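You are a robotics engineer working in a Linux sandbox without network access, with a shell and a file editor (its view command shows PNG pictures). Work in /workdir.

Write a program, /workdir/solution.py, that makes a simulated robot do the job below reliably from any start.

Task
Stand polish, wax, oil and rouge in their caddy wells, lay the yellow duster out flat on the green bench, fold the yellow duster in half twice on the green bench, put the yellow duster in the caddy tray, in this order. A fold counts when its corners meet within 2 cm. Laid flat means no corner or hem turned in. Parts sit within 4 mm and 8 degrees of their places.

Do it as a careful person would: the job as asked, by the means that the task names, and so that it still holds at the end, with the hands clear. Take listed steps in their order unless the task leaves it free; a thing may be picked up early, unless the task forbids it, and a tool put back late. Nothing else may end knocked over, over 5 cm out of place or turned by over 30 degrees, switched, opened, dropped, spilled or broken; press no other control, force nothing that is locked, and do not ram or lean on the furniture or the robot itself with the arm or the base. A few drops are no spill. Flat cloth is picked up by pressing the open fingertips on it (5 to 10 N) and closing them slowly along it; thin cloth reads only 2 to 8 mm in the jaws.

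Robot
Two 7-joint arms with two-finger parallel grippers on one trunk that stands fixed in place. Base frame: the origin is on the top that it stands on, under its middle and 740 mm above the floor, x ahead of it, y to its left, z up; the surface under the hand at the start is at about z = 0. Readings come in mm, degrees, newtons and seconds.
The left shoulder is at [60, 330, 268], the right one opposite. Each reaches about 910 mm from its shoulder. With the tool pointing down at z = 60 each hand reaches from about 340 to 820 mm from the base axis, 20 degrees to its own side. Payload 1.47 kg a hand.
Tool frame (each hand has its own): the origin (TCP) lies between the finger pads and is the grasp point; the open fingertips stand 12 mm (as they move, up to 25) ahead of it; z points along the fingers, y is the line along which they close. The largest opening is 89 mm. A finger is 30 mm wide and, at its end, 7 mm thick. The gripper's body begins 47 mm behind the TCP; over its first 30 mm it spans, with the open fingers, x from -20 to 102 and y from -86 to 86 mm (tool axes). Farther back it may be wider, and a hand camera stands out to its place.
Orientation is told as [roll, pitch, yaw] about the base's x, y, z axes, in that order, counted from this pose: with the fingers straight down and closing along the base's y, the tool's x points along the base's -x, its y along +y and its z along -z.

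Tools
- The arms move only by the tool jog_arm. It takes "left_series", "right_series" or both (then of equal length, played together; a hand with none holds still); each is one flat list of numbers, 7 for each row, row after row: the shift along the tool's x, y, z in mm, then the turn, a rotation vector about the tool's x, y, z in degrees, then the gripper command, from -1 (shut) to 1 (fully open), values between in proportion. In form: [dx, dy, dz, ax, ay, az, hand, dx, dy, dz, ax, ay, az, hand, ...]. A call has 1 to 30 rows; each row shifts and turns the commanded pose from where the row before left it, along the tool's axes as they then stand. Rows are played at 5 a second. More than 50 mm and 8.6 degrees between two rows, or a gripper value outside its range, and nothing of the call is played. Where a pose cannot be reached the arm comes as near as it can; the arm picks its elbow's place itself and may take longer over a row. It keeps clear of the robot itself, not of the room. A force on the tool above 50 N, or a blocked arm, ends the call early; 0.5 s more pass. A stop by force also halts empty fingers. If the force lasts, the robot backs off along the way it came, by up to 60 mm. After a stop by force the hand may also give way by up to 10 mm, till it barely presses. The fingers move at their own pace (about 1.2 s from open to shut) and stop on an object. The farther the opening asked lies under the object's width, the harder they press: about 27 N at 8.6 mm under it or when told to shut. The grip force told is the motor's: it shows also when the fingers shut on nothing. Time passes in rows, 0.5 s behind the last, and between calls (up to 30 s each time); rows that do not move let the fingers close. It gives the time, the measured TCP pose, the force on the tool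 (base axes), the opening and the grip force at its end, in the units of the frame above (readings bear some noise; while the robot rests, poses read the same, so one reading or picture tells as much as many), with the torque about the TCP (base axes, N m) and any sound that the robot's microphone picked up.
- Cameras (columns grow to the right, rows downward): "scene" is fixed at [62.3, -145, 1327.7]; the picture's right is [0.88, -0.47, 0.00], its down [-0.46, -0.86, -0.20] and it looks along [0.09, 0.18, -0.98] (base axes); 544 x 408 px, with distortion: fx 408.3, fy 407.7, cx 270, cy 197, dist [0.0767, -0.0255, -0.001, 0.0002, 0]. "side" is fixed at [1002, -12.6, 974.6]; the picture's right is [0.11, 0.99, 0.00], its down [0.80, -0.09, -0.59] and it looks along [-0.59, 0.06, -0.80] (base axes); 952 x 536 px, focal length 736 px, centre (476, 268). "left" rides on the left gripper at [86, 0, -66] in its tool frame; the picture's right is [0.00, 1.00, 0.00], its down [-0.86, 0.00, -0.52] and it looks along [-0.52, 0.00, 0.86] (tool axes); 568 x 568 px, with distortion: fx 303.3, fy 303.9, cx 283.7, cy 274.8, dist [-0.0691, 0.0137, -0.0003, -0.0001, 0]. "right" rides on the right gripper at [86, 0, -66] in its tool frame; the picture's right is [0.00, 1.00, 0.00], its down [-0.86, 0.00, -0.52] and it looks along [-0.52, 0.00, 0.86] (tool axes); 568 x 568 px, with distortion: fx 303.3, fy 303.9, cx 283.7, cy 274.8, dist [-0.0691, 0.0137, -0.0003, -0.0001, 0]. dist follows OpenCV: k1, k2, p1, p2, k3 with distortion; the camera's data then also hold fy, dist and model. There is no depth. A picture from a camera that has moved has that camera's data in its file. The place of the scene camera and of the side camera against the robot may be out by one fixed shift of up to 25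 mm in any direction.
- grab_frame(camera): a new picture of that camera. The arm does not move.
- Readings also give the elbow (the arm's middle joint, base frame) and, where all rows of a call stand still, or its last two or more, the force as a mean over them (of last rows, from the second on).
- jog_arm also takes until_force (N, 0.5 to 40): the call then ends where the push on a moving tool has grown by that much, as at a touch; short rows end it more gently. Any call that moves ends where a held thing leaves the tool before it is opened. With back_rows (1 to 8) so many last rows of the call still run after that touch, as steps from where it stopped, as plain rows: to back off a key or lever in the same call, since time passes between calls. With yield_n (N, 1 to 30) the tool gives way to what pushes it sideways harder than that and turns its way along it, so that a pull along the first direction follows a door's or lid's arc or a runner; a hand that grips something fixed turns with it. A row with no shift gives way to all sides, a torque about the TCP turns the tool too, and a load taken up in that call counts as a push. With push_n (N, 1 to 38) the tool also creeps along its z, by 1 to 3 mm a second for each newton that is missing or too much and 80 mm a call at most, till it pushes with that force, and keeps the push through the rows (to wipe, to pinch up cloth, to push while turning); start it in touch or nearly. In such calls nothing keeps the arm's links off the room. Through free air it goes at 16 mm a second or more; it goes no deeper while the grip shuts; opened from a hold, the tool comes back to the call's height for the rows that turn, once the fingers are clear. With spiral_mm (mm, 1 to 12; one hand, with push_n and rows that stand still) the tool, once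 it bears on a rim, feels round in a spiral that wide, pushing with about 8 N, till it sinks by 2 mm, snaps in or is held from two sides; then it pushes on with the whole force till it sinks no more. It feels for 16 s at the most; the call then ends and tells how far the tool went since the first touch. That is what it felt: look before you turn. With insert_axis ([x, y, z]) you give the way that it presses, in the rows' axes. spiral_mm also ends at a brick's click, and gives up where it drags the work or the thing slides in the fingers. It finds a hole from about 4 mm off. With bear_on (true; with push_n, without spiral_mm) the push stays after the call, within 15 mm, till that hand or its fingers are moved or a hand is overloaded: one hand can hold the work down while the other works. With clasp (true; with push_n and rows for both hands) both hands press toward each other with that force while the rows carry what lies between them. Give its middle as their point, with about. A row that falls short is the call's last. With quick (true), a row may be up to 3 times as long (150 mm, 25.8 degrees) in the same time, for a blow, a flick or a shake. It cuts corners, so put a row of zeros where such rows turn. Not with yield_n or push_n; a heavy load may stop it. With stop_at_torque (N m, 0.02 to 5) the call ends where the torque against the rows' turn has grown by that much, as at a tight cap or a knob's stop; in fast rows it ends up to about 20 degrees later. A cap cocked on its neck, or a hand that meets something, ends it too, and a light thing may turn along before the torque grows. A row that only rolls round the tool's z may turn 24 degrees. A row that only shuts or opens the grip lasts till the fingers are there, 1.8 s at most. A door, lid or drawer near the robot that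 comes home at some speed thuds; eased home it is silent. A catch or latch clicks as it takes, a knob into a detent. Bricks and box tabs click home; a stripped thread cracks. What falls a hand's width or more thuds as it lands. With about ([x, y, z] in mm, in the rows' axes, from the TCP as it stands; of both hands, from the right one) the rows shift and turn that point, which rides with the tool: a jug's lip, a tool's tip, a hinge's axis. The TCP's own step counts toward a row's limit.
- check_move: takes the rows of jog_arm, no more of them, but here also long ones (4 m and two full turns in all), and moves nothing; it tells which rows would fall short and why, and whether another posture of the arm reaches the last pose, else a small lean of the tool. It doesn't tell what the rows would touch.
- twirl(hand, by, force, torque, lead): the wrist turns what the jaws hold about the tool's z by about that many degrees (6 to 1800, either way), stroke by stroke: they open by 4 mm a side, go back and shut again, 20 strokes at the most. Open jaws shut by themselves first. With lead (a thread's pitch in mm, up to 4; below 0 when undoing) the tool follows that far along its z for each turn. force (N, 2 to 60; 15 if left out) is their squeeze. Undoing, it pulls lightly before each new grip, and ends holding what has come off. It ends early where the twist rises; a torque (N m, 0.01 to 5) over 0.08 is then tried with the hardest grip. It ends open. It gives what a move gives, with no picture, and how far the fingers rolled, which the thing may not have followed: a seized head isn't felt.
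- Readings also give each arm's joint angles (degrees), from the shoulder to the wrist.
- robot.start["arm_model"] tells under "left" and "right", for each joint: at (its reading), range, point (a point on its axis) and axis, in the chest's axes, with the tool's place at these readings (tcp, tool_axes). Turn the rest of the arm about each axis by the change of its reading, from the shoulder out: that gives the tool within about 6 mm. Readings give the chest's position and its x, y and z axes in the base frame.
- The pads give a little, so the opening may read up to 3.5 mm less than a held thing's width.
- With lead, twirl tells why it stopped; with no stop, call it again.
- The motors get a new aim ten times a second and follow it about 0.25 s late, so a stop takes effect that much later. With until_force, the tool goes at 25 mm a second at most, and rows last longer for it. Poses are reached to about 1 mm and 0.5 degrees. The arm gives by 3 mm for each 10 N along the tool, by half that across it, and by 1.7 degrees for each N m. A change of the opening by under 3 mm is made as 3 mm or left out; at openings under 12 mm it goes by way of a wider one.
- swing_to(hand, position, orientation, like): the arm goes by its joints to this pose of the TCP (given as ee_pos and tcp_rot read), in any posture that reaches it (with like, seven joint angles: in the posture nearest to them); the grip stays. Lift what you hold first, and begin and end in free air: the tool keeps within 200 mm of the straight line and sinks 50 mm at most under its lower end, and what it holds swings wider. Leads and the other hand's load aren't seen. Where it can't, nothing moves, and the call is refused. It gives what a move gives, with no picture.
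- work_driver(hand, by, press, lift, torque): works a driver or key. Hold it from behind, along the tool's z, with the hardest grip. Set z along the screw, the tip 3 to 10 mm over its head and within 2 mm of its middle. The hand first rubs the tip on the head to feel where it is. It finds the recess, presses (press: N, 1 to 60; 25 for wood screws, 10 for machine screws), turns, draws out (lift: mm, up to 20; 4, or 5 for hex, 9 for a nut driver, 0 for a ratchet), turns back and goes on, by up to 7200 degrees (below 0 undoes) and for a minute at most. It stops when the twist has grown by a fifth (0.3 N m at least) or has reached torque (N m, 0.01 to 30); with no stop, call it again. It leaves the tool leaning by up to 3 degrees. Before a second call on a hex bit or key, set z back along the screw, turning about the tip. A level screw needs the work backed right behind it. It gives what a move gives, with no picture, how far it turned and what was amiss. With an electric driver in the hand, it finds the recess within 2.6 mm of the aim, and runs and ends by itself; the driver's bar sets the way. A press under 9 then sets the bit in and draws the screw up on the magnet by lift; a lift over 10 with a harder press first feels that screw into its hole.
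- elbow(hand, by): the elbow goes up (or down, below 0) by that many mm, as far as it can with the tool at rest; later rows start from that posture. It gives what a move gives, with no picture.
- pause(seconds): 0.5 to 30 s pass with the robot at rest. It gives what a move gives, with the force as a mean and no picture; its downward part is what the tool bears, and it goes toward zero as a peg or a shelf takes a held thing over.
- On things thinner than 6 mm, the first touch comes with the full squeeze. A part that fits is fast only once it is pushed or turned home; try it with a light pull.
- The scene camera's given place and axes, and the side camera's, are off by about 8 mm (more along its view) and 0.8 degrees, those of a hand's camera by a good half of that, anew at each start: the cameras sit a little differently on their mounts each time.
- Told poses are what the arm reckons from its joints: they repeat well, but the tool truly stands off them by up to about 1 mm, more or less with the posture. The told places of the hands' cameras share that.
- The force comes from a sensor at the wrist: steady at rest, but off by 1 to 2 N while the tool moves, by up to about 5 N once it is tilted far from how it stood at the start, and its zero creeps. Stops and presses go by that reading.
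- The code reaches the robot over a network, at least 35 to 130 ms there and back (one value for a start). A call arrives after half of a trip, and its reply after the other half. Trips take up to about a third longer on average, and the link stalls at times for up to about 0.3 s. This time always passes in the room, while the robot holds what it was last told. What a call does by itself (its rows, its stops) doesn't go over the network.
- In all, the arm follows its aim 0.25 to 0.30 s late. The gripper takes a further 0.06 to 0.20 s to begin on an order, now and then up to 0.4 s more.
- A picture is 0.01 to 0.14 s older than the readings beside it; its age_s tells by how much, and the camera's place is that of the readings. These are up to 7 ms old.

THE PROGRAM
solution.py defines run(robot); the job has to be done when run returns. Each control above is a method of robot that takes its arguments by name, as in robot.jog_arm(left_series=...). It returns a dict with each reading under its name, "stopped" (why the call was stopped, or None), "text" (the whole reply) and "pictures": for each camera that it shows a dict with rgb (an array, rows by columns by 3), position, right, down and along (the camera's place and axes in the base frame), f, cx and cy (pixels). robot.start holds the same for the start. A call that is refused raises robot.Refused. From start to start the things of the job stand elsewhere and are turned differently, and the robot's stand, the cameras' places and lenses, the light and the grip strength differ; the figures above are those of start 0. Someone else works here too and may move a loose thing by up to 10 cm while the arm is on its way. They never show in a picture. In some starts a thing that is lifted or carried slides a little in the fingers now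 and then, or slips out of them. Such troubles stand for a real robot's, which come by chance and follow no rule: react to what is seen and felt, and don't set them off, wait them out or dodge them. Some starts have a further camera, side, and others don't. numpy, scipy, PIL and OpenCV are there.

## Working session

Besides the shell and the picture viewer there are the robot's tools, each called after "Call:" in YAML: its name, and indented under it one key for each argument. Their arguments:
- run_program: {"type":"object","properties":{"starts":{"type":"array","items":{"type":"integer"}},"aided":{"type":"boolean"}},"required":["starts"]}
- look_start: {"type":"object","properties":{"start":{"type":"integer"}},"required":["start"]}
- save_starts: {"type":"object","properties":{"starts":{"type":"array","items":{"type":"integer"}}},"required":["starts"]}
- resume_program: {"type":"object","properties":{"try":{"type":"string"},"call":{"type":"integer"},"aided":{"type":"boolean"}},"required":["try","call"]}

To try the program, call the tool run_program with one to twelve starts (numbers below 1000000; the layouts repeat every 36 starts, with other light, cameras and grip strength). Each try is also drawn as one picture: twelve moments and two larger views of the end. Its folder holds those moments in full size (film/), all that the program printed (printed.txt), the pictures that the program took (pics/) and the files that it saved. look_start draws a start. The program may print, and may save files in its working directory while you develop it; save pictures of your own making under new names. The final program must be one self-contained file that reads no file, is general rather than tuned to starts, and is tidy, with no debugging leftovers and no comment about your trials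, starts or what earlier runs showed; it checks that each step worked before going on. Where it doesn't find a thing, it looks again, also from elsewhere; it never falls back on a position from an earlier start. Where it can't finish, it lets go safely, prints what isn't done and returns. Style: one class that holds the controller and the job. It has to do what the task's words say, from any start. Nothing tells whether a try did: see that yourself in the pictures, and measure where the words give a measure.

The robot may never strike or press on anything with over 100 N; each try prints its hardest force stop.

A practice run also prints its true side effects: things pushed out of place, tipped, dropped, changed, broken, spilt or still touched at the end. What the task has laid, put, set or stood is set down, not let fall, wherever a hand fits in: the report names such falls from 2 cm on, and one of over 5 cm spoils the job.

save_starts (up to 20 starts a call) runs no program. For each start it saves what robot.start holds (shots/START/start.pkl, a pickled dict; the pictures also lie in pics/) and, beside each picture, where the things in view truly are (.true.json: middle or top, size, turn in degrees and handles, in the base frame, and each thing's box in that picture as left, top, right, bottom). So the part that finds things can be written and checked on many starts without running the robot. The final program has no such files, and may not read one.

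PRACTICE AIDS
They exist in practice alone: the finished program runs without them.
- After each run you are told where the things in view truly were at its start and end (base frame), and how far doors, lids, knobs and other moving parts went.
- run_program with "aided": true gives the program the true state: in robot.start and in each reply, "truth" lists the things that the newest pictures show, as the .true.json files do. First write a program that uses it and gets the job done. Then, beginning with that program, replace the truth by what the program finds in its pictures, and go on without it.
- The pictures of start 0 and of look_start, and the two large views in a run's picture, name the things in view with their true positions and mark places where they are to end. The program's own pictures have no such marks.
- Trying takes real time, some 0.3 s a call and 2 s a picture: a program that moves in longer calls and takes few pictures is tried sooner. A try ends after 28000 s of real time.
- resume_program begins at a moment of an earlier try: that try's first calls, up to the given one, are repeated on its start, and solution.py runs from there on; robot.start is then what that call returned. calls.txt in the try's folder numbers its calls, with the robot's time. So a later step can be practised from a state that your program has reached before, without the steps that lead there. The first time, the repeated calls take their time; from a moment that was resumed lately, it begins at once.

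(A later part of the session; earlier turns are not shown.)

View /workdir/viz/a.png

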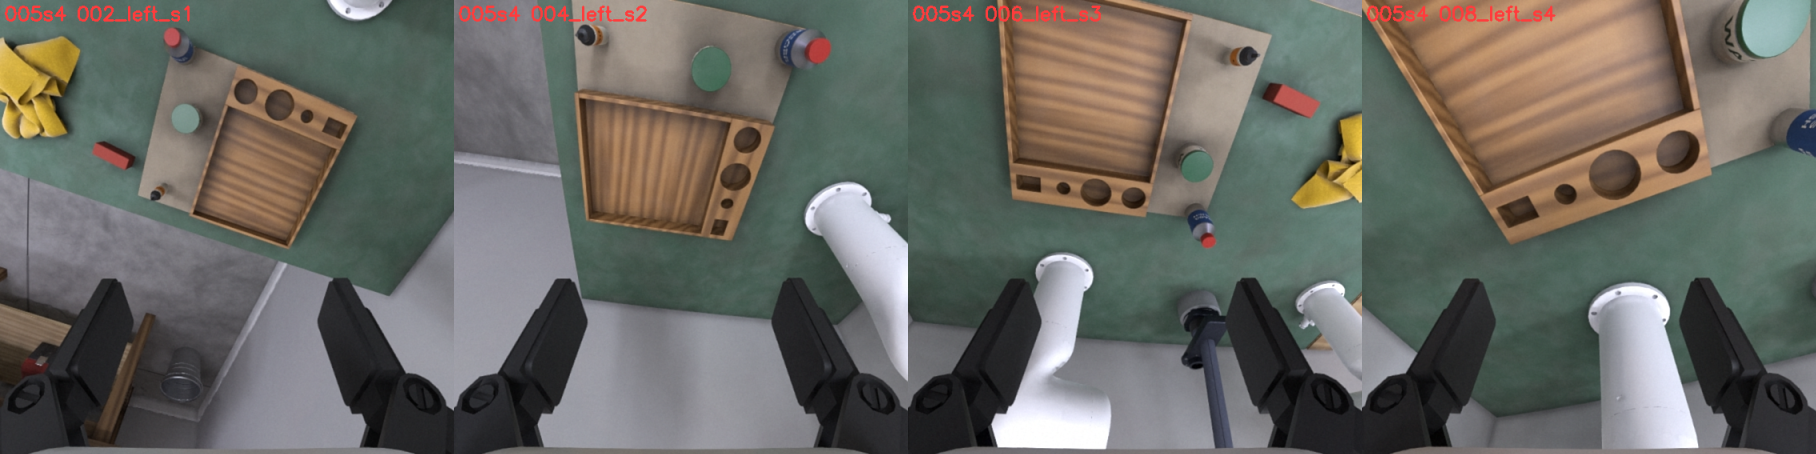

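```bash
cd /workdir; ls src dev exp; cat build.sh; cat src/a_head.py src/b_motion.py
```

```text
dev:
a.py
closeups.py
common.py
dry.py
dry2.py
load_sol.py
looks.py
m005.pkl
mounts.pkl
pics.py
pk.py
recs.py
t_cal.py
t_cal2.py
t_col.py
t_corner.py
t_elbow.py
t_feat.py
t_prof.py
vis.py

exp:
base.py
cloth.py
e1.py
e2.py
e3.py
e4.py
e_cloth_old.py

src:
a_head.py
b_motion.py
c_vision.py
dev.py
e_cloth.py
x1.py
x2.py
x3.py
x4.py
x5.py
#!/bin/bash
cd /workdir; out=""; for p in "$@"; do out="$out src/$p.py"; done; cat $out > solution.py; python3 -c "import ast;ast.parse(open('/workdir/solution.py').read())"
"""Fill the polishing caddy, then spread the duster, fold it twice and lay it in the tray.

Lengths are in mm and angles in degrees, in the robot's base frame.
"""
import cv2
import numpy as np
from scipy.spatial.transform import Rotation

HANDS = ("left", "right")
SIDE_OF = {"left": 1, "right": -1}
SHOULDER = {"left": np.array([60.0, 330.0, 268.0]), "right": np.array([60.0, -330.0, 268.0])}
UPPER_ARM, FOREARM, WRIST_BACK, WRIST_ASIDE = 297.7, 351.2, 247.0, 76.0
ELBOW_LEAN = 120.0          # an upper arm that leans farther back comes near the wall
OPEN = 88.7
FINGERTIP = 25.0            # ahead of the TCP, with the jaws nearly shut
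CAMERA = np.array([86.0, 0.0, -66.0])
DOWN = np.diag([-1.0, 1.0, -1.0])
UP = np.array([0.0, 0.0, 1.0])

# The caddy in its own frame: the wells lie along y at the low end of x.
CADDY_HALF, CADDY_TOP, CADDY_FLOOR = np.array([142.0, 112.0]), 41.0, 14.0
TRAY, TRAY_HALF = np.array([29.0, 0.0]), np.array([107.0, 106.0])
WELLS = {name: np.array([-109.0, y]) for name, y in (("polish", -85), ("wax", -23), ("oil", 29), ("rouge", 84))}

DUSTER = 330.0              # length of a hem
BITE = 44.0                 # opening from which cloth is pinched
MAP_X, MAP_Y = (100, 700), (-480, 280)


class Hitch(Exception):
    """A step did not go as planned and has to be tried again."""


def rot(vector):
    return Rotation.from_rotvec(np.asarray(vector, float), degrees=True).as_matrix()


def unit(vector):
    vector = np.asarray(vector, float)
    return vector / np.maximum(np.linalg.norm(vector, axis=-1, keepdims=True), 1e-9)


def heading(vector):
    return np.degrees(np.arctan2(vector[1], vector[0]))


def toward(angle):
    return np.array([np.cos(np.radians(angle)), np.sin(np.radians(angle))])


def across(vector):
    """The plane vector turned a quarter turn to the left."""
    return np.asarray(vector) @ [[0.0, 1.0], [-1.0, 0.0]]


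def tool(yaw, lean=(0.0, 0.0)):
    """Fingers down, the camera facing yaw; lean swings the fingertips toward +x and +y."""
    return rot([lean[1], -lean[0], 0]) @ rot([0, 0, yaw]) @ DOWN


class CaddyJob:
    """The controller of both arms and the job that they do."""

    def __init__(self, robot):
        self.robot = robot
        self.now = dict(robot.start)
        self.grip = {hand: OPEN for hand in HANDS}
        self.mount = np.zeros(6)        # shift and turn of the left camera from its told place
        self.caddy = None               # x, y and turn
        self.spot = None                # middle of the clear part of the bench

    # ---------------------------------------------------------------- arms

    def call(self, name, **arguments):
        try:
            reply = getattr(self.robot, name)(**arguments)
        except self.robot.Refused as refusal:
            raise Hitch(f"{name} was refused: {refusal}") from None
        self.now.update(reply)
        return reply

    def pos(self, hand):
        return np.array(self.now[hand + "_ee_pos"], float)

    def ori(self, hand):
        return Rotation.from_euler("xyz", self.now[hand + "_tcp_rot"], degrees=True).as_matrix() @ DOWN

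    def force(self, hand):
        return np.array(self.now[hand + "_wrist_force"], float)

    def opening(self, hand):
        return self.now[hand + "_opening"]

    @staticmethod
    def split(axes):
        """An orientation as the swing of the fingers out of the vertical and the yaw."""
        pivot = np.cross(axes[:, 2], UP)
        swing = unit(pivot) * np.degrees(np.arctan2(np.linalg.norm(pivot), -axes[2, 2]))
        return swing, heading((rot(-swing) @ axes @ DOWN)[:, 0])

    @staticmethod
    def arm_shape(hand, point, axes):
        """Azimuth of the arm's plane, angle of the upper arm in it, and distance to the wrist."""
        wrist = point - WRIST_BACK * axes[:, 2] - SHOULDER[hand]
        out = unit(wrist * [1, 1, 0])
        wrist = wrist + WRIST_ASIDE * unit(np.cross(axes[:, 2], np.cross(out, UP)))
        reach = np.linalg.norm(wrist)
        bend = np.arccos(np.clip((UPPER_ARM**2 + reach**2 - FOREARM**2) / (2 * UPPER_ARM * reach), -1, 1))
        return heading(out), np.degrees(bend + np.arctan2(wrist[2], wrist @ out)), reach

    def elbow_lean(self, hand, point, axes):
        """How far back the upper arm may lean; the arm does not always turn fully to the side."""
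        wrist = point - WRIST_BACK * axes[:, 2]
        return self.arm_shape(hand, point - [0, 0.4 * (wrist[1] - SHOULDER[hand][1]), 0], axes)[1]

    def can_reach(self, hand, point, axes):
        point = np.asarray(point, float)
        return self.elbow_lean(hand, point, axes) < ELBOW_LEAN + 3 and 140 < self.arm_shape(hand, point, axes)[2] < 636

    def off_wall(self, hand, point, axes):
        """The point, moved out from the shoulder until the elbow keeps clear of the wall."""
        point = np.array(point, float)
        out = unit((point - SHOULDER[hand]) * [1, 0.4, 0])
        while self.elbow_lean(hand, point, axes) > ELBOW_LEAN:
            point += 2 * out
        return point

    def roll_at(self, hand, point, axes):
        """About what the last joint reads at this pose."""
        turn = self.split(axes)[1] - self.arm_shape(hand, point, axes)[0]
        return SIDE_OF[hand] * (turn % 360 - 180)

    def leg(self, hand, start, end):
        """The poses between two poses, as a function of the share of the way gone."""
        (swing0, yaw0), (swing1, yaw1) = self.split(start[1]), self.split(end[1])
        turn = (SIDE_OF[hand] * (self.roll_at(hand, *end) - self.roll_at(hand, *start))
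                + self.arm_shape(hand, *end)[0] - self.arm_shape(hand, *start)[0])
        slack = [np.linalg.norm(self.off_wall(hand, *pose) - pose[0]) for pose in (start, end)]

        def pose_at(share):
            axes = rot(swing0 + share * (swing1 - swing0)) @ rot([0, 0, yaw0 + share * turn]) @ DOWN
            point = start[0] + share * (end[0] - start[0])
            push = self.off_wall(hand, point, axes) - point
            needed = np.linalg.norm(push) - np.interp(share, (0, 1), slack)
            return point + unit(push) * max(needed, 0), axes

        return pose_at, np.linalg.norm(end[0] - start[0]), np.hypot(turn, np.linalg.norm(swing1 - swing0))

    def rows_for(self, paths, step):
        """Rows for jog_arm, and where they end.

        A path is a list of (point, axes, opening, least number of rows); None keeps what there is.
        """
        state = {hand: (self.pos(hand), self.ori(hand), self.grip[hand]) for hand in paths}
        rows = {hand: [] for hand in paths}
        for stage in zip(*paths.values()):
            legs, count = {}, 1
            for hand, waypoint in zip(paths, stage):
                *goal, least = (*waypoint, None, None, None)[:4]
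                goal = [old if new is None else np.asarray(new, float) for old, new in zip(state[hand], goal)]
                pose_at, length, angle = self.leg(hand, state[hand][:2], goal[:2])
                count = max(count, least or 1, int(np.ceil(length / step)), int(np.ceil(angle / 7.5)))
                legs[hand] = pose_at, state[hand][2] if least else goal[2], goal[2]
                state[hand] = goal
            while True:
                shares = np.linspace(0, 1, count + 1)
                poses = {hand: [pose_at(share) for share in shares] for hand, (pose_at, _, _) in legs.items()}
                if all(np.linalg.norm(b[0] - a[0]) < 49 for way in poses.values() for a, b in zip(way, way[1:])):
                    break
                count += 1
            for hand, way in poses.items():
                for (p0, r0), (p1, r1), width in zip(way, way[1:], np.interp(shares[1:], (0, 1), legs[hand][1:])):
                    turn = Rotation.from_matrix(r0.T @ r1).as_rotvec(degrees=True)
                    rows[hand].append([*(r0.T @ (p1 - p0)), *turn, np.clip(2 * width / OPEN - 1, -1, 1)])
        return rows, state

    def move(self, paths, step=40.0, **options):
        """Play the paths together. With options, returns why the call stopped, if it did."""
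        rows, ends = self.rows_for(paths, step)
        for first in range(0, len(next(iter(rows.values()))), 30):
            series = {hand + "_series": np.ravel(rows[hand][first:first + 30]).tolist() for hand in paths}
            stopped = self.call("jog_arm", **series, **options)["stopped"]
            if stopped:
                break
        if stopped and (not options or "limit" in stopped or "blocked" in stopped):
            raise Hitch(stopped)
        for hand, (point, _, width) in ends.items():
            self.grip[hand] = float(width)
            if not options and np.linalg.norm(self.pos(hand) - point) > 12:
                raise Hitch(f"the {hand} hand fell short")
        return stopped

    def go(self, hand, *waypoints, **options):
        return self.move({hand: waypoints}, **options)

    def straighten(self, hand):
        """Bring the elbow back over the line from the shoulder to the wrist."""
        point, axes = self.pos(hand), self.ori(hand)
        azimuth, lean, _ = self.arm_shape(hand, point, axes)
        joints = self.now[hand + "_joint angles"]
        like = [-SIDE_OF[hand] * azimuth, 80 - lean, 0, joints[3], 0, joints[5], self.roll_at(hand, point, axes)]
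        if abs(joints[0] - like[0]) > 25:
            self.call("swing_to", hand=hand, position=point.tolist(), orientation=self.now[hand + "_tcp_rot"],
                      like=[float(angle) for angle in like])

    @staticmethod
    def viewpoint(eye, target, yaw):
        """Tool pose that puts the camera at eye, the part of its picture above the fingers on target."""
        along = unit(np.subtract(target, eye))
        right = np.r_[across(toward(yaw)), 0]
        right = unit(right - along * (right @ along))
        axes = np.column_stack([np.cross(right, along), right, along]) @ rot([0, 12, 0])
        return eye - axes @ CAMERA, axes

    def park(self, hand):
        point = [370, 330, 300] if hand == "left" else [370, -430, 260]
        return point, tool(180), OPEN
```

```bash
cd /workdir; cat src/c_vision.py src/dev.py src/x4.py
```

```text
    # ---------------------------------------------------------------- pictures

    def picture(self):
        view = dict(self.call("grab_frame", camera="left")["pictures"]["left"])
        view["image"] = cv2.GaussianBlur(view["rgb"].astype(np.float32), (0, 0), 0.7)
        return view

    def camera(self, view, mount=None):
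        mount = self.mount if mount is None else mount
        axes = np.column_stack([view["right"], view["down"], view["along"]])
        return view["position"] + axes @ mount[:3], axes @ rot(mount[3:])

    def project(self, view, points, mount=None):
        eye, axes = self.camera(view, mount)
        local = (points - eye) @ axes
        x, y = (np.clip(local[..., k] / np.maximum(local[..., 2], 1), -1.6, 1.6) for k in (0, 1))
        k1, k2, p1, p2, k3 = view.get("dist", [0] * 5)
        r = x * x + y * y
        gain = 1 + r * (k1 + r * (k2 + r * k3))
        column = view["f"] * (x * gain + 2 * p1 * x * y + p2 * (r + 2 * x * x)) + view["cx"]
        row = view.get("fy", view["f"]) * (y * gain + p1 * (r + 2 * y * y) + 2 * p2 * x * y) + view["cy"]
        return np.stack([column, row], -1)

    @staticmethod
    def sample(image, pixels):
        pixels = pixels.astype(np.float32)
        return cv2.remap(image, pixels[..., 0], pixels[..., 1], cv2.INTER_LINEAR)

    def colours_at(self, view, places, height):
        points = np.concatenate([places, np.full(places.shape[:-1] + (1,), height)], -1)
        return self.sample(view["image"], self.project(view, points))

    def plan_view(self, view, xs, ys, height):
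        """The picture laid onto a level plane; rows follow xs and columns ys."""
        return self.colours_at(view, np.stack(np.meshgrid(xs, ys, indexing="ij"), -1), height)

    # ---------------------------------------------------------------- seeing the duster

    @staticmethod
    def yellowness(colours):
        red, green, blue = np.moveaxis(colours, -1, 0)
        return (np.minimum(red, 1.1 * green) - blue - 1.2 * np.maximum(red - 1.3 * green, 0)) / (colours.max(-1) + 12)

    def outline(self, view, height=1.5, xs=np.arange(*MAP_X), ys=np.arange(*MAP_Y)):
        """The duster's outline, anticlockwise in steps of 2 mm, or None."""
        colours = self.plan_view(view, xs, ys, height)
        yellow = self.yellowness(colours)
        if np.sum(yellow > 0.45) < 2000:
            return None
        level = np.median(yellow[yellow > 0.45])
        core = cv2.morphologyEx((yellow > 0.8 * level).astype(np.uint8), cv2.MORPH_OPEN, np.ones((5, 5), np.uint8))
        mask = ((yellow > 0.55 * level) & (cv2.dilate(core, np.ones((21, 21), np.uint8)) > 0)).astype(np.uint8)
        mask = cv2.morphologyEx(mask, cv2.MORPH_OPEN, np.ones((3, 3), np.uint8))
        mask = cv2.morphologyEx(mask, cv2.MORPH_CLOSE, np.ones((5, 5), np.uint8))
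        contours = cv2.findContours(mask, cv2.RETR_EXTERNAL, cv2.CHAIN_APPROX_NONE)[0]
        if not contours or max(map(cv2.contourArea, contours)) < 2000:
            return None
        ring = max(contours, key=cv2.contourArea)[:, 0, ::-1] + np.array([xs[0], ys[0]], float)
        if cv2.contourArea(ring.astype(np.float32), True) < 0:
            ring = ring[::-1]
        ring = np.mean([np.roll(ring, shift, 0) for shift in range(-2, 3)], 0)
        run = np.r_[0, np.cumsum(np.linalg.norm(np.roll(ring, -1, 0) - ring, axis=1))]
        return np.column_stack([np.interp(np.arange(0, run[-1], 2.0), run[:-1], ring[:, k]) for k in (0, 1)])

    @staticmethod
    def bends(ring, span):
        """Inner angle at each point of the outline, between the points so many steps away."""
        ahead, behind = np.roll(ring, -span, 0) - ring, np.roll(ring, span, 0) - ring
        return np.degrees(np.arctan2(np.sum(across(ahead) * behind, 1), np.sum(ahead * behind, 1))) % 360

    def tips(self, view, ring):
        """Where the outline sticks out, each place with the odds that it is a corner lying free."""
        inward = across(unit(np.roll(ring, -2, 0) - np.roll(ring, 2, 0)))
        depths = np.array([-30.0, -7, 3, 8, 14, 20])[:, None]
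        light = np.log(self.colours_at(view, ring[:, None] + inward[:, None] * depths, 1.5)[..., 1] + 1)
        near, far = self.bends(ring, 6), self.bends(ring, 16)
        bend, count, found = (near + far) / 2, len(ring), []
        for i in np.flatnonzero(bend < 150):
            if np.argmin(bend[np.arange(i - 10, i + 11) % count]) != 10:
                continue
            hems = light[np.r_[i - 22:i - 4, i + 5:i + 23] % count]
            shadow, ripple = np.clip(hems[:, 0] - hems[:, 1], 0, 0.4).mean(), hems[:, 2:].std()
            doubt = 0.07 * abs(near[i] - 100) + 0.02 * abs(far[i] - 93) + 7 * (shadow + ripple) - 2.4
            edges = [unit(ring[(i + 22 * way) % count] - ring[(i + 3 * way) % count]) for way in (1, -1)]
            found.append(dict(index=i, place=ring[i], edges=edges, odds=1 / (1 + np.exp(doubt))))
        return found

    @staticmethod
    def quadrangle(ring):
        """The four corners, anticlockwise, at which the outline's sides meet, and how far it strays."""
        box = cv2.boxPoints(cv2.minAreaRect(ring.astype(np.float32))).astype(float)
        marks = np.sort([np.argmin(np.linalg.norm(ring - corner, axis=1)) for corner in box])
        sides = [np.roll(ring, -a, 0)[:(b - a) % len(ring)] for a, b in zip(marks, np.roll(marks, -1))]
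        if min(map(len, sides)) < 40:
            return box, np.inf, np.inf
        corners, blunt = [], 0.0
        for before, after in zip(sides[-1:] + sides[:-1], sides):
            parts = before[-34:-6], after[6:34]
            normals = [np.linalg.svd(part - part.mean(0))[2][1] for part in parts]
            if abs(normals[0] @ normals[1]) > 0.7:
                return box, np.inf, np.inf
            corners.append(np.linalg.solve(normals, [n @ part.mean(0) for n, part in zip(normals, parts)]))
            blunt = max(blunt, np.linalg.norm(ring - corners[-1], axis=1).min())
        corners = np.array(corners)
        wavy = max(np.abs((side - a) @ across(unit(b - a))).max()
                   for side, a, b in zip(sides, corners, np.roll(corners, -1, 0)))
        return corners, blunt, wavy

    # ---------------------------------------------------------------- seeing the caddy

    @staticmethod
    def caddy_edges():
        """Points on the edges of the caddy's top face, and the normals that point onto that face."""
        points, normals = [], []

        def frame(low, high, counts, sense):
            for axis in (0, 1):
                for level, way in ((low[axis], sense), (high[axis], -sense)):
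                    for share in (np.arange(counts[axis]) + 0.5) / counts[axis]:
                        point = np.add(low, share * np.subtract(high, low))
                        point[axis] = level
                        points.append(point)
                        normals.append(way * np.eye(2)[axis])

        frame(-CADDY_HALF, CADDY_HALF, (24, 28), 1)
        frame(TRAY - TRAY_HALF, TRAY + TRAY_HALF, (24, 20), -1)
        frame(WELLS["rouge"] - [13, 19], WELLS["rouge"] + [13, 19], (5, 4), -1)
        for name, radius, count in (("polish", 20, 28), ("wax", 25, 32), ("oil", 11, 16)):
            for angle in np.arange(count) * 360 / count:
                points.append(WELLS[name] + radius * toward(angle))
                normals.append(toward(angle))
        return np.array(points), np.array(normals)

    @staticmethod
    def on_caddy(caddy, places, height=CADDY_TOP):
        level = np.asarray(places, float) @ rot([0, 0, caddy[2]])[:2, :2].T + caddy[:2]
        return np.concatenate([level, np.full(level.shape[:-1] + (1,), height)], -1)

    def seek(self, view, pixels, normals, reach, contrast):
        """The best edge on each normal within reach; contrast rates the colours inside and outside."""
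        steps = np.arange(-reach - 1, reach + 1.01, 0.5)
        colours = self.sample(view["image"], pixels[:, None] + steps[None, :, None] * normals[:, None])
        rating, steps = contrast(colours[:, 4:], colours[:, :-4]), steps[2:-2]
        best = np.clip(np.argmax(rating * (1 - 0.4 * (steps / reach) ** 2), 1), 1, len(steps) - 2)
        before, peak, after = (rating[np.arange(len(best)), best + k] for k in (-1, 0, 1))
        offset = steps[best] + 0.25 * np.clip((before - after) / np.minimum(before - 2 * peak + after, -1e-6), -2, 2)
        inside = np.all((pixels > reach + 2) & (pixels < np.array(view["image"].shape[1::-1]) - reach - 3), 1)
        return pixels + offset[:, None] * normals, np.maximum(peak, 0) * inside

    @staticmethod
    def settle(misfit, values, weights, prior, spread, scale):
        """Robust Gauss-Newton steps on the values, held to the prior within the spread."""
        for _ in range(3):
            errors = misfit(values)
            slopes = np.column_stack([(misfit(values + 0.05 * e) - errors) / 0.05 for e in np.eye(len(values))])
            trust = weights / (1 + (errors / scale) ** 2) ** 2
            values = values - np.linalg.solve(slopes.T @ (trust[:, None] * slopes) + np.diag(spread ** -2.0),
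                                              slopes.T @ (trust * errors) + (values - prior) / spread**2)
        return values, misfit(values)

    def fit_caddy(self, views, caddy, calibrate=False, reaches=(8, 5, 3, 2, 2)):
        """The caddy's pose, the camera's mount, and the share of the edges that were found."""
        points, normals = self.caddy_edges()
        values = np.r_[caddy, self.mount]
        prior = np.r_[caddy, np.zeros(6) if calibrate else self.mount]
        spread = np.r_[100, 100, 30, [8, 8, 8, 1.2, 1.2, 1.2] if calibrate else [1e-3] * 6]

        def pixels(view, values, shift=0.0):
            return self.project(view, self.on_caddy(values, points + shift), values[3:])

        def wood(inner, outer):
            warm = inner[..., 0] > 1.15 * inner[..., 2]
            return (inner - outer) @ [1, 0.3, -0.7] / (inner[..., 0].max(1, keepdims=True) + 20) * warm

        for reach in reaches:
            found = []
            for view in views:
                here = pixels(view, values)
                normal = across(unit(pixels(view, values, across(normals)) - here))
                normal *= np.sign(np.sum(normal * (pixels(view, values, normals) - here), 1))[:, None]
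                found.append((view, normal, *self.seek(view, here, normal, reach, wood)))
            weights = np.concatenate([np.clip(rating / 0.1, 0, 1) ** 2 for *_, rating in found])
            values, errors = self.settle(
                lambda v: np.concatenate([np.sum((pixels(view, v) - at) * n, 1) for view, n, at, _ in found]),
                values, weights, prior, spread, reach / 2)
        return values[:3], values[3:], np.mean(weights * (np.abs(errors) < 0.8))



import time, pickle, json
class Dev(CaddyJob):
    def __init__(self, robot):
        super().__init__(robot); self.n = 0; self.t0 = time.time(); self.tag = ""
        for h in HANDS:
            o = self.opening(h); self.grip[h] = OPEN if o > 80 else 0 if o < 15 else o
    def call(self, name, **kw):
        r = super().call(name, **kw); self.n += 1
        if name == "grab_frame":
            cam = kw["camera"]; d = dict(r["pictures"][cam])
            d.update(tag=self.tag, cam=cam, truth=r.get("truth"), n=self.n, mount=self.mount, caddy=self.caddy, spot=self.spot, now={k: v for k, v in self.now.items() if k.startswith(("left", "right"))})
            d["rgb"] = cv2.imencode(".png", d["rgb"][..., ::-1])[1].tobytes()
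            pickle.dump(d, open("p%03d_%s_%s.pkl" % (self.n, cam, self.tag), "wb"))
        elif name != "check_move":
            print(self.n, r["t"], name, r["stopped"], *[(self.now[h + "_ee_pos"], self.now[h + "_joint angles"], self.now[h + "_elbow"], self.now[h + "_opening"], self.now[h + "_wrist_force"]) for h in HANDS], file=open("moves.txt", "a"))
            for h in HANDS:
                if r[h + "_elbow"][0] < -100: self.note("ELBOW", h, r[h + "_elbow"], self.pos(h))
        return r
    def note(self, *a):
        f = lambda x: np.round(x, 1).tolist() if isinstance(x, (np.ndarray, float, np.floating)) else [f(y) for y in x] if isinstance(x, (list, tuple)) else {k: f(v) for k, v in x.items()} if isinstance(x, dict) else x
        print("[%d %.0fs %.0fr]" % (self.n, self.now["t"], time.time() - self.t0), *[f(x) for x in a], file=open("log.txt", "a"))
    def mark(self, tag): self.tag = tag
    def tr(self, name):
        for t in self.now.get("truth") or []:
            if name in t["name"]: return t
    def snap(self, cam, tag):
        self.tag = tag
        try: self.call("grab_frame", camera=cam)
        except Hitch: return
        t = self.tr("duster")
        if t: self.note("snap", tag, np.array(t["own_corners"]).astype(int), t["top_z"], t["lies_open"])
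class X(Dev):
    def picture(self):
        v = Dev.picture(self); t = self.tr("duster")
        if t:
            c = np.array(t["own_corners"]); self.note("TRUE", self.tag, c.astype(int), t["top_z"], 100 * t["lies_open"], "max", np.linalg.norm(c - c[:, None], axis=2).max())
        return v
def run(robot):
    j = X(robot); j.rng = rng = np.random.default_rng(int(robot.start["pictures"]["left"]["rgb"].sum()))
    cad = np.r_[j.tr("polishing caddy")["centre"][:2], 0.0]
    j.straighten("left")
    views = []; j.mark("survey")
    for eye, target, yaw in (([340, 210, 500], [370, 210, 0], 20), ([400, 110, 400], [390, 260, 0], 100), ([470, 330, 400], [380, 300, 0], 200)):
        j.move({"left": [j.viewpoint(eye, target, yaw)], "right": [j.park("right")]}); views.append(j.picture())
    j.caddy, j.mount, q = j.fit_caddy(views, cad, True)
    j.note("caddy", j.caddy, cad, j.mount, q)
    j.brink = 595.0; j.board_edge = cad[1] - 231
    j.spot = np.array([j.brink - 12 - DUSTER / 2, j.board_edge - DUSTER / 2 - 35])
    try:
        ring = j.spread(rng, 8)
        j.fold_once(j.quadrangle(ring)[0])
        j.mark("fold1"); view, ring = j.look_at_duster(); j.note("quad", j.quadrangle(ring))
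        a = dict(width=float(rng.choice([46, 60])), push=float(rng.choice([20, 28]))); j.note("FOLD2", a)
        j.fold_again(j.quadrangle(ring)[0], **a)
        j.mark("fold2"); view, ring = j.look_at_duster(); j.note("quad", j.quadrangle(ring))
        a = dict(width=float(rng.choice([50, 60])), inset=float(rng.choice([4, 10])), draw=float(rng.choice([0.5, 1.0]))); j.note("STOW", a)
        j.stow(j.quadrangle(ring)[0], **a)
        j.move({"left": [(*j.viewpoint([480, cad[1], 380], [430, cad[1], 0], 180), OPEN)], "right": [([400, -50, 250], tool(120))]})
        j.mark("stowed"); j.picture()
    except Hitch as e:
        j.note("FAILED", e)
```

```bash
cd /workdir; cat src/e_cloth.py
```

```text
    # ---------------------------------------------------------------- handling cloth

    def look_at_duster(self):
        """A picture from above the clear part of the bench, and the duster's outline in it."""
        x, y = self.spot
        for eye, target in (([x - 15, y + 100], [x - 15, y]), ([x - 15, 230], [x - 15, 230]), ([x - 60, y + 60], [x - 100, y - 200])):
            self.move({"left": [(*self.viewpoint([*eye, 560], [*target, 0], 180), OPEN)], "right": [self.park("right")]})
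            view = self.picture()
            for hand in HANDS:
                self.straighten(hand)
            ring = self.outline(view)
            if ring is not None:
                return view, ring
        raise Hitch("the duster is nowhere to be seen")

    def can_pinch(self, hand, place, yaw, width=BITE):
        point = np.array([*place, FINGERTIP + 2])
        turn = yaw - self.arm_shape(hand, point, tool(yaw))[0]
        fingers = place + np.outer([-1, 1], across(toward(yaw))) * (width / 2 + 4)
        on_board = fingers[:, 1].max() + 15 * abs(toward(yaw)[1]) > self.board_edge - 6
        clear = fingers[:, 1].min() > self.board_edge + 20 or not on_board
        return (self.can_reach(hand, point, tool(yaw)) and 15 < turn < 345 and clear and fingers[:, 0].max() < self.brink - 2
                and -385 < place[1] < self.caddy[1] - CADDY_HALF[1] - 50)

    def press(self, grips, width, push):
        """Press the fingertips on the cloth; grips are (place, yaw)."""
        self.move({hand: [(self.off_wall(hand, [*place, 130], tool(yaw)), tool(yaw), width), ([*place, 65],), ([*place, 47],)]
                   for hand, (place, yaw) in grips.items()})
        self.move({hand: [([*place, FINGERTIP + 5],)] for hand, (place, _) in grips.items()}, step=4, until_force=6)
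        self.move({hand: [(None, None, None, 3)] for hand in grips}, push_n=push)

    def pinch(self, grips, width=BITE, push=8, shift=(0, 0)):
        """Press the open fingertips on the cloth, shut them and lift a little."""
        self.press(grips, width, push)
        if self.move({hand: [(self.pos(hand) + [*shift, 0], None, 0, 6), (None, None, None, 3)] for hand in grips}, push_n=push):
            self.move({hand: [(None, None, 0, 5)] for hand in grips}, push_n=push)
        self.note("pinched", [(hand, self.pos(hand), self.force(hand), self.opening(hand)) for hand in grips])
        self.move({hand: [(self.pos(hand) + 35 * UP,)] for hand in grips}, yield_n=30)
        self.check_hold(grips)

    def check_hold(self, hands):
        if min(self.opening(hand) for hand in hands) < 1.2:
            raise Hitch("a hand does not hold the duster")

    def let_go(self):
        """Set down whatever cloth a hand has, and take both hands up."""
        for hand in HANDS:
            if self.grip[hand] < BITE and self.opening(hand) > 0.5:
                x, y, z = self.pos(hand)
                down = self.off_wall(hand, [min(x, self.brink - 80), y, FINGERTIP + 20], self.ori(hand))
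                if z > 150:
                    self.go(hand, ([*down[:2], 150],))
                self.go(hand, (down,), step=5, until_force=6)
        self.move({hand: [(None, None, BITE + 10, 3),
                          (self.off_wall(hand, [*self.pos(hand)[:2], max(self.pos(hand)[2], 160)], self.ori(hand)),)]
                   for hand in HANDS})

    def carry(self, stages, twist, step=25.0):
        """Move the hands as the ends of a bar.

        A stage is (middle, heading from the right hand to the left, gap, leans, opening, rows);
        twist is each hand's yaw against the bar.
        """
        paths = {hand: [] for hand in HANDS}
        for stage in stages:
            middle, angle, gap, leans, width, rows = (*stage, None, None, None)[:6]
            for hand, lean in zip(HANDS, leans or ((0, 0), (0, 0))):
                point = middle + np.r_[toward(angle), 0] * SIDE_OF[hand] * gap / 2
                paths[hand].append((point, tool(angle + twist[hand], lean), width, rows))
        self.move(paths, step=step)

    def bar(self):
        span = self.pos("left") - self.pos("right")
        return (self.pos("left") + self.pos("right")) / 2, heading(span), np.linalg.norm(span)

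    def swing_bar(self, middle, angle, gap, twist):
        """Take the hands to another place and heading without their coming nearer to each other."""
        start, turn, _ = self.bar()
        stages = []
        for share in np.linspace(0, 1, 2 + int(abs(angle - turn) // 20))[1:]:
            point, now = start + share * (middle - start), turn + share * (angle - turn)
            for hand in HANDS:
                end = point + np.r_[toward(now), 0] * SIDE_OF[hand] * gap / 2
                point += self.off_wall(hand, end, tool(now + twist[hand])) - end
            stages.append((point, now, gap))
        self.carry(stages, twist, step=35)

    # ---------------------------------------------------------------- laying it flat

    @staticmethod
    def corner_grip(ring, tip, partner):
        """The place nearest to a tip where both fingers, closing across the line to the partner, stand on cloth."""
        along = unit(partner - tip)
        contour, best = ring.astype(np.float32), None
        for ahead in range(14, 54, 4):
            for aside in range(-40, 41, 4):
                place = tip + ahead * along + aside * across(along)
                depth = min(cv2.pointPolygonTest(contour, tuple(map(float, place + way * (BITE / 2 + 3) * across(along))), True)
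                            for way in (-1, 1))
                cost = ahead + 0.7 * abs(aside) + 3 * max(4 - depth, 0)
                if best is None or cost < best[0]:
                    best = cost, place
        return best[1]

    def twist_for(self, places):
        """Yaws against the bar with which both hands can pinch at these places, or None."""
        span = places["left"] - places["right"]
        for twist, least in (((180, 0), 150), ((0, 0), 190), ((180, 180), 190), ((0, 180), 270)):
            twist = dict(zip(HANDS, twist))
            if np.linalg.norm(span) > least and all(
                    self.can_pinch(hand, places[hand], heading(span) + twist[hand]) for hand in HANDS):
                return twist
        return None

    def best_pair(self, ring, tips, used, rng):
        """Where to pinch the two tips most likely to be the ends of one hem, and the twist; or None."""
        pairs = []
        for left in tips:
            for right in tips:
                span = left["place"] - right["place"]
                chord, angle = np.linalg.norm(span), heading(span)
                if chord < 185 or not 15 < angle < 160:
                    continue
                steps = (left["index"] - right["index"]) % len(ring)
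                way = 2.0 * min(steps, len(ring) - steps)
                straight = np.exp(-(((way - chord) / 30) ** 2))
                stale = sum(weight * (np.linalg.norm(tip["place"] - place) < 70) for tip in (left, right) for place, weight in used)
                pairs.append((left["odds"] + right["odds"] + straight * (0.5 + 1.5 * np.exp(-(((way - DUSTER) / 14) ** 2)))
                              - 0.9 * (chord > DUSTER + 20) - stale + rng.uniform(0, 0.2), left["place"], right["place"]))
        self.note("tips", [(t["place"], round(t["odds"], 2)) for t in tips])
        for worth, left, right in sorted(pairs, key=lambda pair: -pair[0]):
            places = {"left": self.corner_grip(ring, left, right), "right": self.corner_grip(ring, right, left)}
            twist = self.twist_for(places)
            if twist:
                self.note("pair", worth, places, twist)
                return places, twist
        return None

    def draw_out(self, ring, tips, rng):
        """Hang the duster from one tip and trail it across the bench."""
        x, y = self.spot
        for tip in sorted(tips, key=lambda tip: -tip["odds"] - rng.uniform(0, 0.2)):
            inward = unit(sum(tip["edges"]))
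            place, yaw = tip["place"] + inward * BITE / 2, heading(inward) % 180 + 90
            hands = [hand for hand in HANDS[::-1] if self.can_pinch(hand, place, yaw)]
            if hands:
                break
        else:
            raise Hitch("no part of the duster can be reached")
        hand, other = hands[0], HANDS[hands[0] == "left"]
        self.note("draw out", hand, place)
        self.move({other: [self.park(other)]})
        self.pinch({hand: (place, yaw)})
        start, end = ([x - 20, -300], [x - 20, y + 140]) if hand == "right" else ([x - 20, y + 160], [x - 20, y - 120])
        self.go(hand, (self.off_wall(hand, [*place, 200], tool(yaw)),), ([*start, 470], tool(180)), step=35)
        self.check_hold([hand])
        self.go(hand, ([*np.add(start, end) / 2, 200],), ([*end, FINGERTIP + 10],), (None, None, BITE + 10, 4), ([*end, 150],), step=25)

    def spread_once(self, ring, places, twist):
        """Hang the duster taut between the hands and trail it outward; returns where they let go."""
        span = places["left"] - places["right"]
        depth = np.abs((ring - places["left"]) @ across(unit(span))).max()
        cover = cv2.contourArea(ring.astype(np.float32)) / DUSTER**2
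        self.pinch({hand: (places[hand], heading(span) + twist[hand]) for hand in HANDS})
        x, y = self.spot
        self.swing_bar(np.array([x - 30, y, 370]), 90, max(self.bar()[2] - 10, 150), twist)
        self.check_hold(HANDS)
        gap = self.bar()[2]
        self.move({hand: [(self.pos(hand) + [0, SIDE_OF[hand] * max(380 - gap, 2) / 2, 0],)] for hand in HANDS}, step=5, until_force=2.5)
        self.check_hold(HANDS)
        gap = self.bar()[2] - 6
        over = cover > 0.72 and depth > 240 and 255 < gap < 330
        self.note("stretched", gap, "cover", 100 * cover, "depth", depth, "over", over, [self.opening(h) for h in HANDS])
        y = max(y, gap / 2 - 252)
        start, end = (x - 165, self.brink + 22) if over else (x - 195, self.brink - 35)
        back, ahead = ((-35, 0),) * 2, ((15, 0),) * 2
        self.carry([([start, y, 350], 90, gap, back), ([start, y, 345], 90, gap, back, None, 4)], twist, step=35)
        self.carry([([start + 105, y, 290], 90, gap, ((-15, 0),) * 2), ([end - 70, y, 75], 90, gap, ahead), ([end, y, 38], 90, gap, ahead)], twist)
        self.check_hold(HANDS)
        self.snap("side", "trailed")
        self.carry([([end + 18, y, 40], 90, gap, ahead, 36, 4), ([end + 18, y, 40], 90, gap, ahead, None, 2),
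                    ([end + 30, y, 80], 90, gap, ahead), ([end, y, 150], 90, gap, ahead)], twist)
        return [np.array([end + 15, y + side * (gap / 2 + 15)]) for side in (1, -1)]

    def haul_in(self, ring):
        """Slide a duster that hangs over the bench's edge back onto it; False if it does not hang over."""
        over = ring[ring[:, 0] > self.brink - 3]
        if len(over) < 60:
            return False
        places = {}
        for hand, y in (("left", over[:, 1].max() - 40), ("right", over[:, 1].min() + 40)):
            places[hand] = np.array([ring[np.abs(ring[:, 1] - y) < 15, 0].min() + 25, y])
        nearest = min(place[0] for place in places.values())
        twist = self.twist_for(places)
        shift = np.array([self.brink - 12 - DUSTER - (nearest - 25), self.spot[1] - np.mean([place[1] for place in places.values()])])
        if not twist or shift[0] > -15:
            return False
        shift[0] = max(shift[0], -130)
        angle = heading(places["left"] - places["right"])
        self.note("haul", places, shift)
        self.press({hand: (places[hand], angle + twist[hand]) for hand in HANDS}, 14, 5)
        self.move({hand: [(self.pos(hand) + [*shift, 0],), (None, None, None, 2)] for hand in HANDS}, step=12, push_n=5)
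        self.move({hand: [(self.pos(hand) + 40 * UP,)] for hand in HANDS}, yield_n=30)
        return True

    def lies_flat(self, ring):
        corners, blunt, wavy = self.quadrangle(ring)
        sides = np.linalg.norm(corners - np.roll(corners, 1, 0), axis=1)
        cover = cv2.contourArea(ring.astype(np.float32)) / DUSTER**2
        self.note("flat?", corners, sides, "blunt", blunt, "wavy", wavy, "cover", 100 * cover)
        return cover > 0.975 and sides.min() > DUSTER - 10 and blunt < 7 and wavy < 12

    def spread(self, rng, rounds=16):
        used = []
        for _ in range(rounds):
            self.mark("look")
            view, ring = self.look_at_duster()
            try:
                if not self.lies_flat(ring) and self.haul_in(ring):
                    self.mark("hauled")
                    view, ring = self.look_at_duster()
                if self.lies_flat(ring):
                    return ring
                tips = self.tips(view, ring)
                pair = self.best_pair(ring, tips, used, rng)
                if pair:
                    used = used + [(place, 0.5) for place in pair[0].values()]
                    used = [(place, 0.5) for place in self.spread_once(ring, *pair)]
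                else:
                    self.draw_out(ring, tips, rng)
                    used = []
            except Hitch as hitch:
                self.note("HITCH", hitch)
                self.let_go()
        raise Hitch("the duster would not lie flat")

    # ---------------------------------------------------------------- folding it

    @staticmethod
    def midline(corners, direction):
        """Ends of the outline's middle line that runs most nearly along direction: (left, right)."""
        middles = (corners + np.roll(corners, -1, 0)) / 2
        k = np.argmax((middles - np.roll(middles, 2, 0)) @ direction)
        return middles[k], middles[k - 2]

    def trail(self, start, way, angle, gap, twist, length, leans, run=80, slide=60, low=33):
        """Lay what hangs from the hands down from start along way, and let go."""
        top = length + FINGERTIP + 14
        stages = [(0, top, None), (0, top, 4), (run, top - run / 2.2, None), (length + slide - 30, low + 17, None), (length + slide, low, None)]
        self.carry([(start + way * ahead + UP * z, angle, gap, leans, None, rows) for ahead, z, rows in stages], twist, step=18)
        self.check_hold(HANDS)
        end = start + way * (length + slide + 10)
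        self.carry([(end + UP * (low + 5), angle, gap, leans, 40, 4), (end + UP * (low + 5), angle, gap, leans, None, 2),
                    (end + UP * 75, angle, gap, leans), (end + UP * 130, angle, gap, leans)], twist)

    def fold_once(self, corners):
        ends = self.midline(corners, toward(0))
        line, twist, leans = unit(ends[0] - ends[1]), {"left": 180, "right": 180}, ((8, -20), (-12, -20))
        self.pinch({hand: (end - SIDE_OF[hand] * 12 * line, heading(line) + 180) for hand, end in zip(HANDS, ends)}, 50)
        middle, _, gap = self.bar()
        x, y = self.spot
        self.carry([([x, middle[1], 200], 0, gap, leans), ([x, y - 85, 200], 0, gap, leans)], twist)
        self.trail(np.array([x, y - 85, 0]), np.array([0, 1.0, 0]), 0, gap, twist, 140, leans)

    def fold_again(self, corners, width=60, push=20, bias=0.0):
        ends = self.midline(corners, toward(90))
        line, twist, leans = unit(ends[0] - ends[1]), {"left": 180, "right": 0}, ((-20, 0),) * 2
        self.pinch({hand: (end - SIDE_OF[hand] * 13 * line + across(line) * bias, heading(line) + twist[hand])
                    for hand, end in zip(HANDS, ends)}, width, push)
        self.snap("right", "lifted")
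        middle, _, gap = self.bar()
        self.carry([([middle[0], middle[1], 200], 90, gap), ([290, middle[1], 200], 90, gap, leans)], twist)
        self.snap("side", "hung")
        self.trail(np.array([290, middle[1], 0]), np.array([1.0, 0, 0]), 90, gap, twist, 165 - width / 2, leans, low=35)

    def stow(self, corners, width=56, inset=4, push=22, draw=1.0):
        far = np.argmax((corners + np.roll(corners, -1, 0))[:, 0])
        ends = corners[(far + 1) % 4], corners[far]
        line, twist, leans = unit(ends[0] - ends[1]), {"left": 180, "right": 0}, ((-15, 0), (0, 22))
        inward = across(line)
        self.pinch({hand: (end - SIDE_OF[hand] * 14 * line + inward * (inset + width / 2), heading(line) + twist[hand])
                    for hand, end in zip(HANDS, ends)}, width, push, inward * draw * width / 2)
        self.snap("right", "lifted")
        middle, angle, gap = self.bar()
        start = self.on_caddy(self.caddy, TRAY - [91, 0], CADDY_FLOOR)
        self.carry([([middle[0] - 70, middle[1], 140], angle, gap), ([390, middle[1], 290], 90, gap),
                    ([390, start[1], 290], 90, gap, leans), (start + 216 * UP, 90, gap, leans)], twist)
        self.snap("side", "hung")
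        self.trail(start, np.r_[toward(self.caddy[2]), 0], 90 + self.caddy[2], gap, twist, 165 - width - inset, leans, run=44, slide=25, low=39)
```

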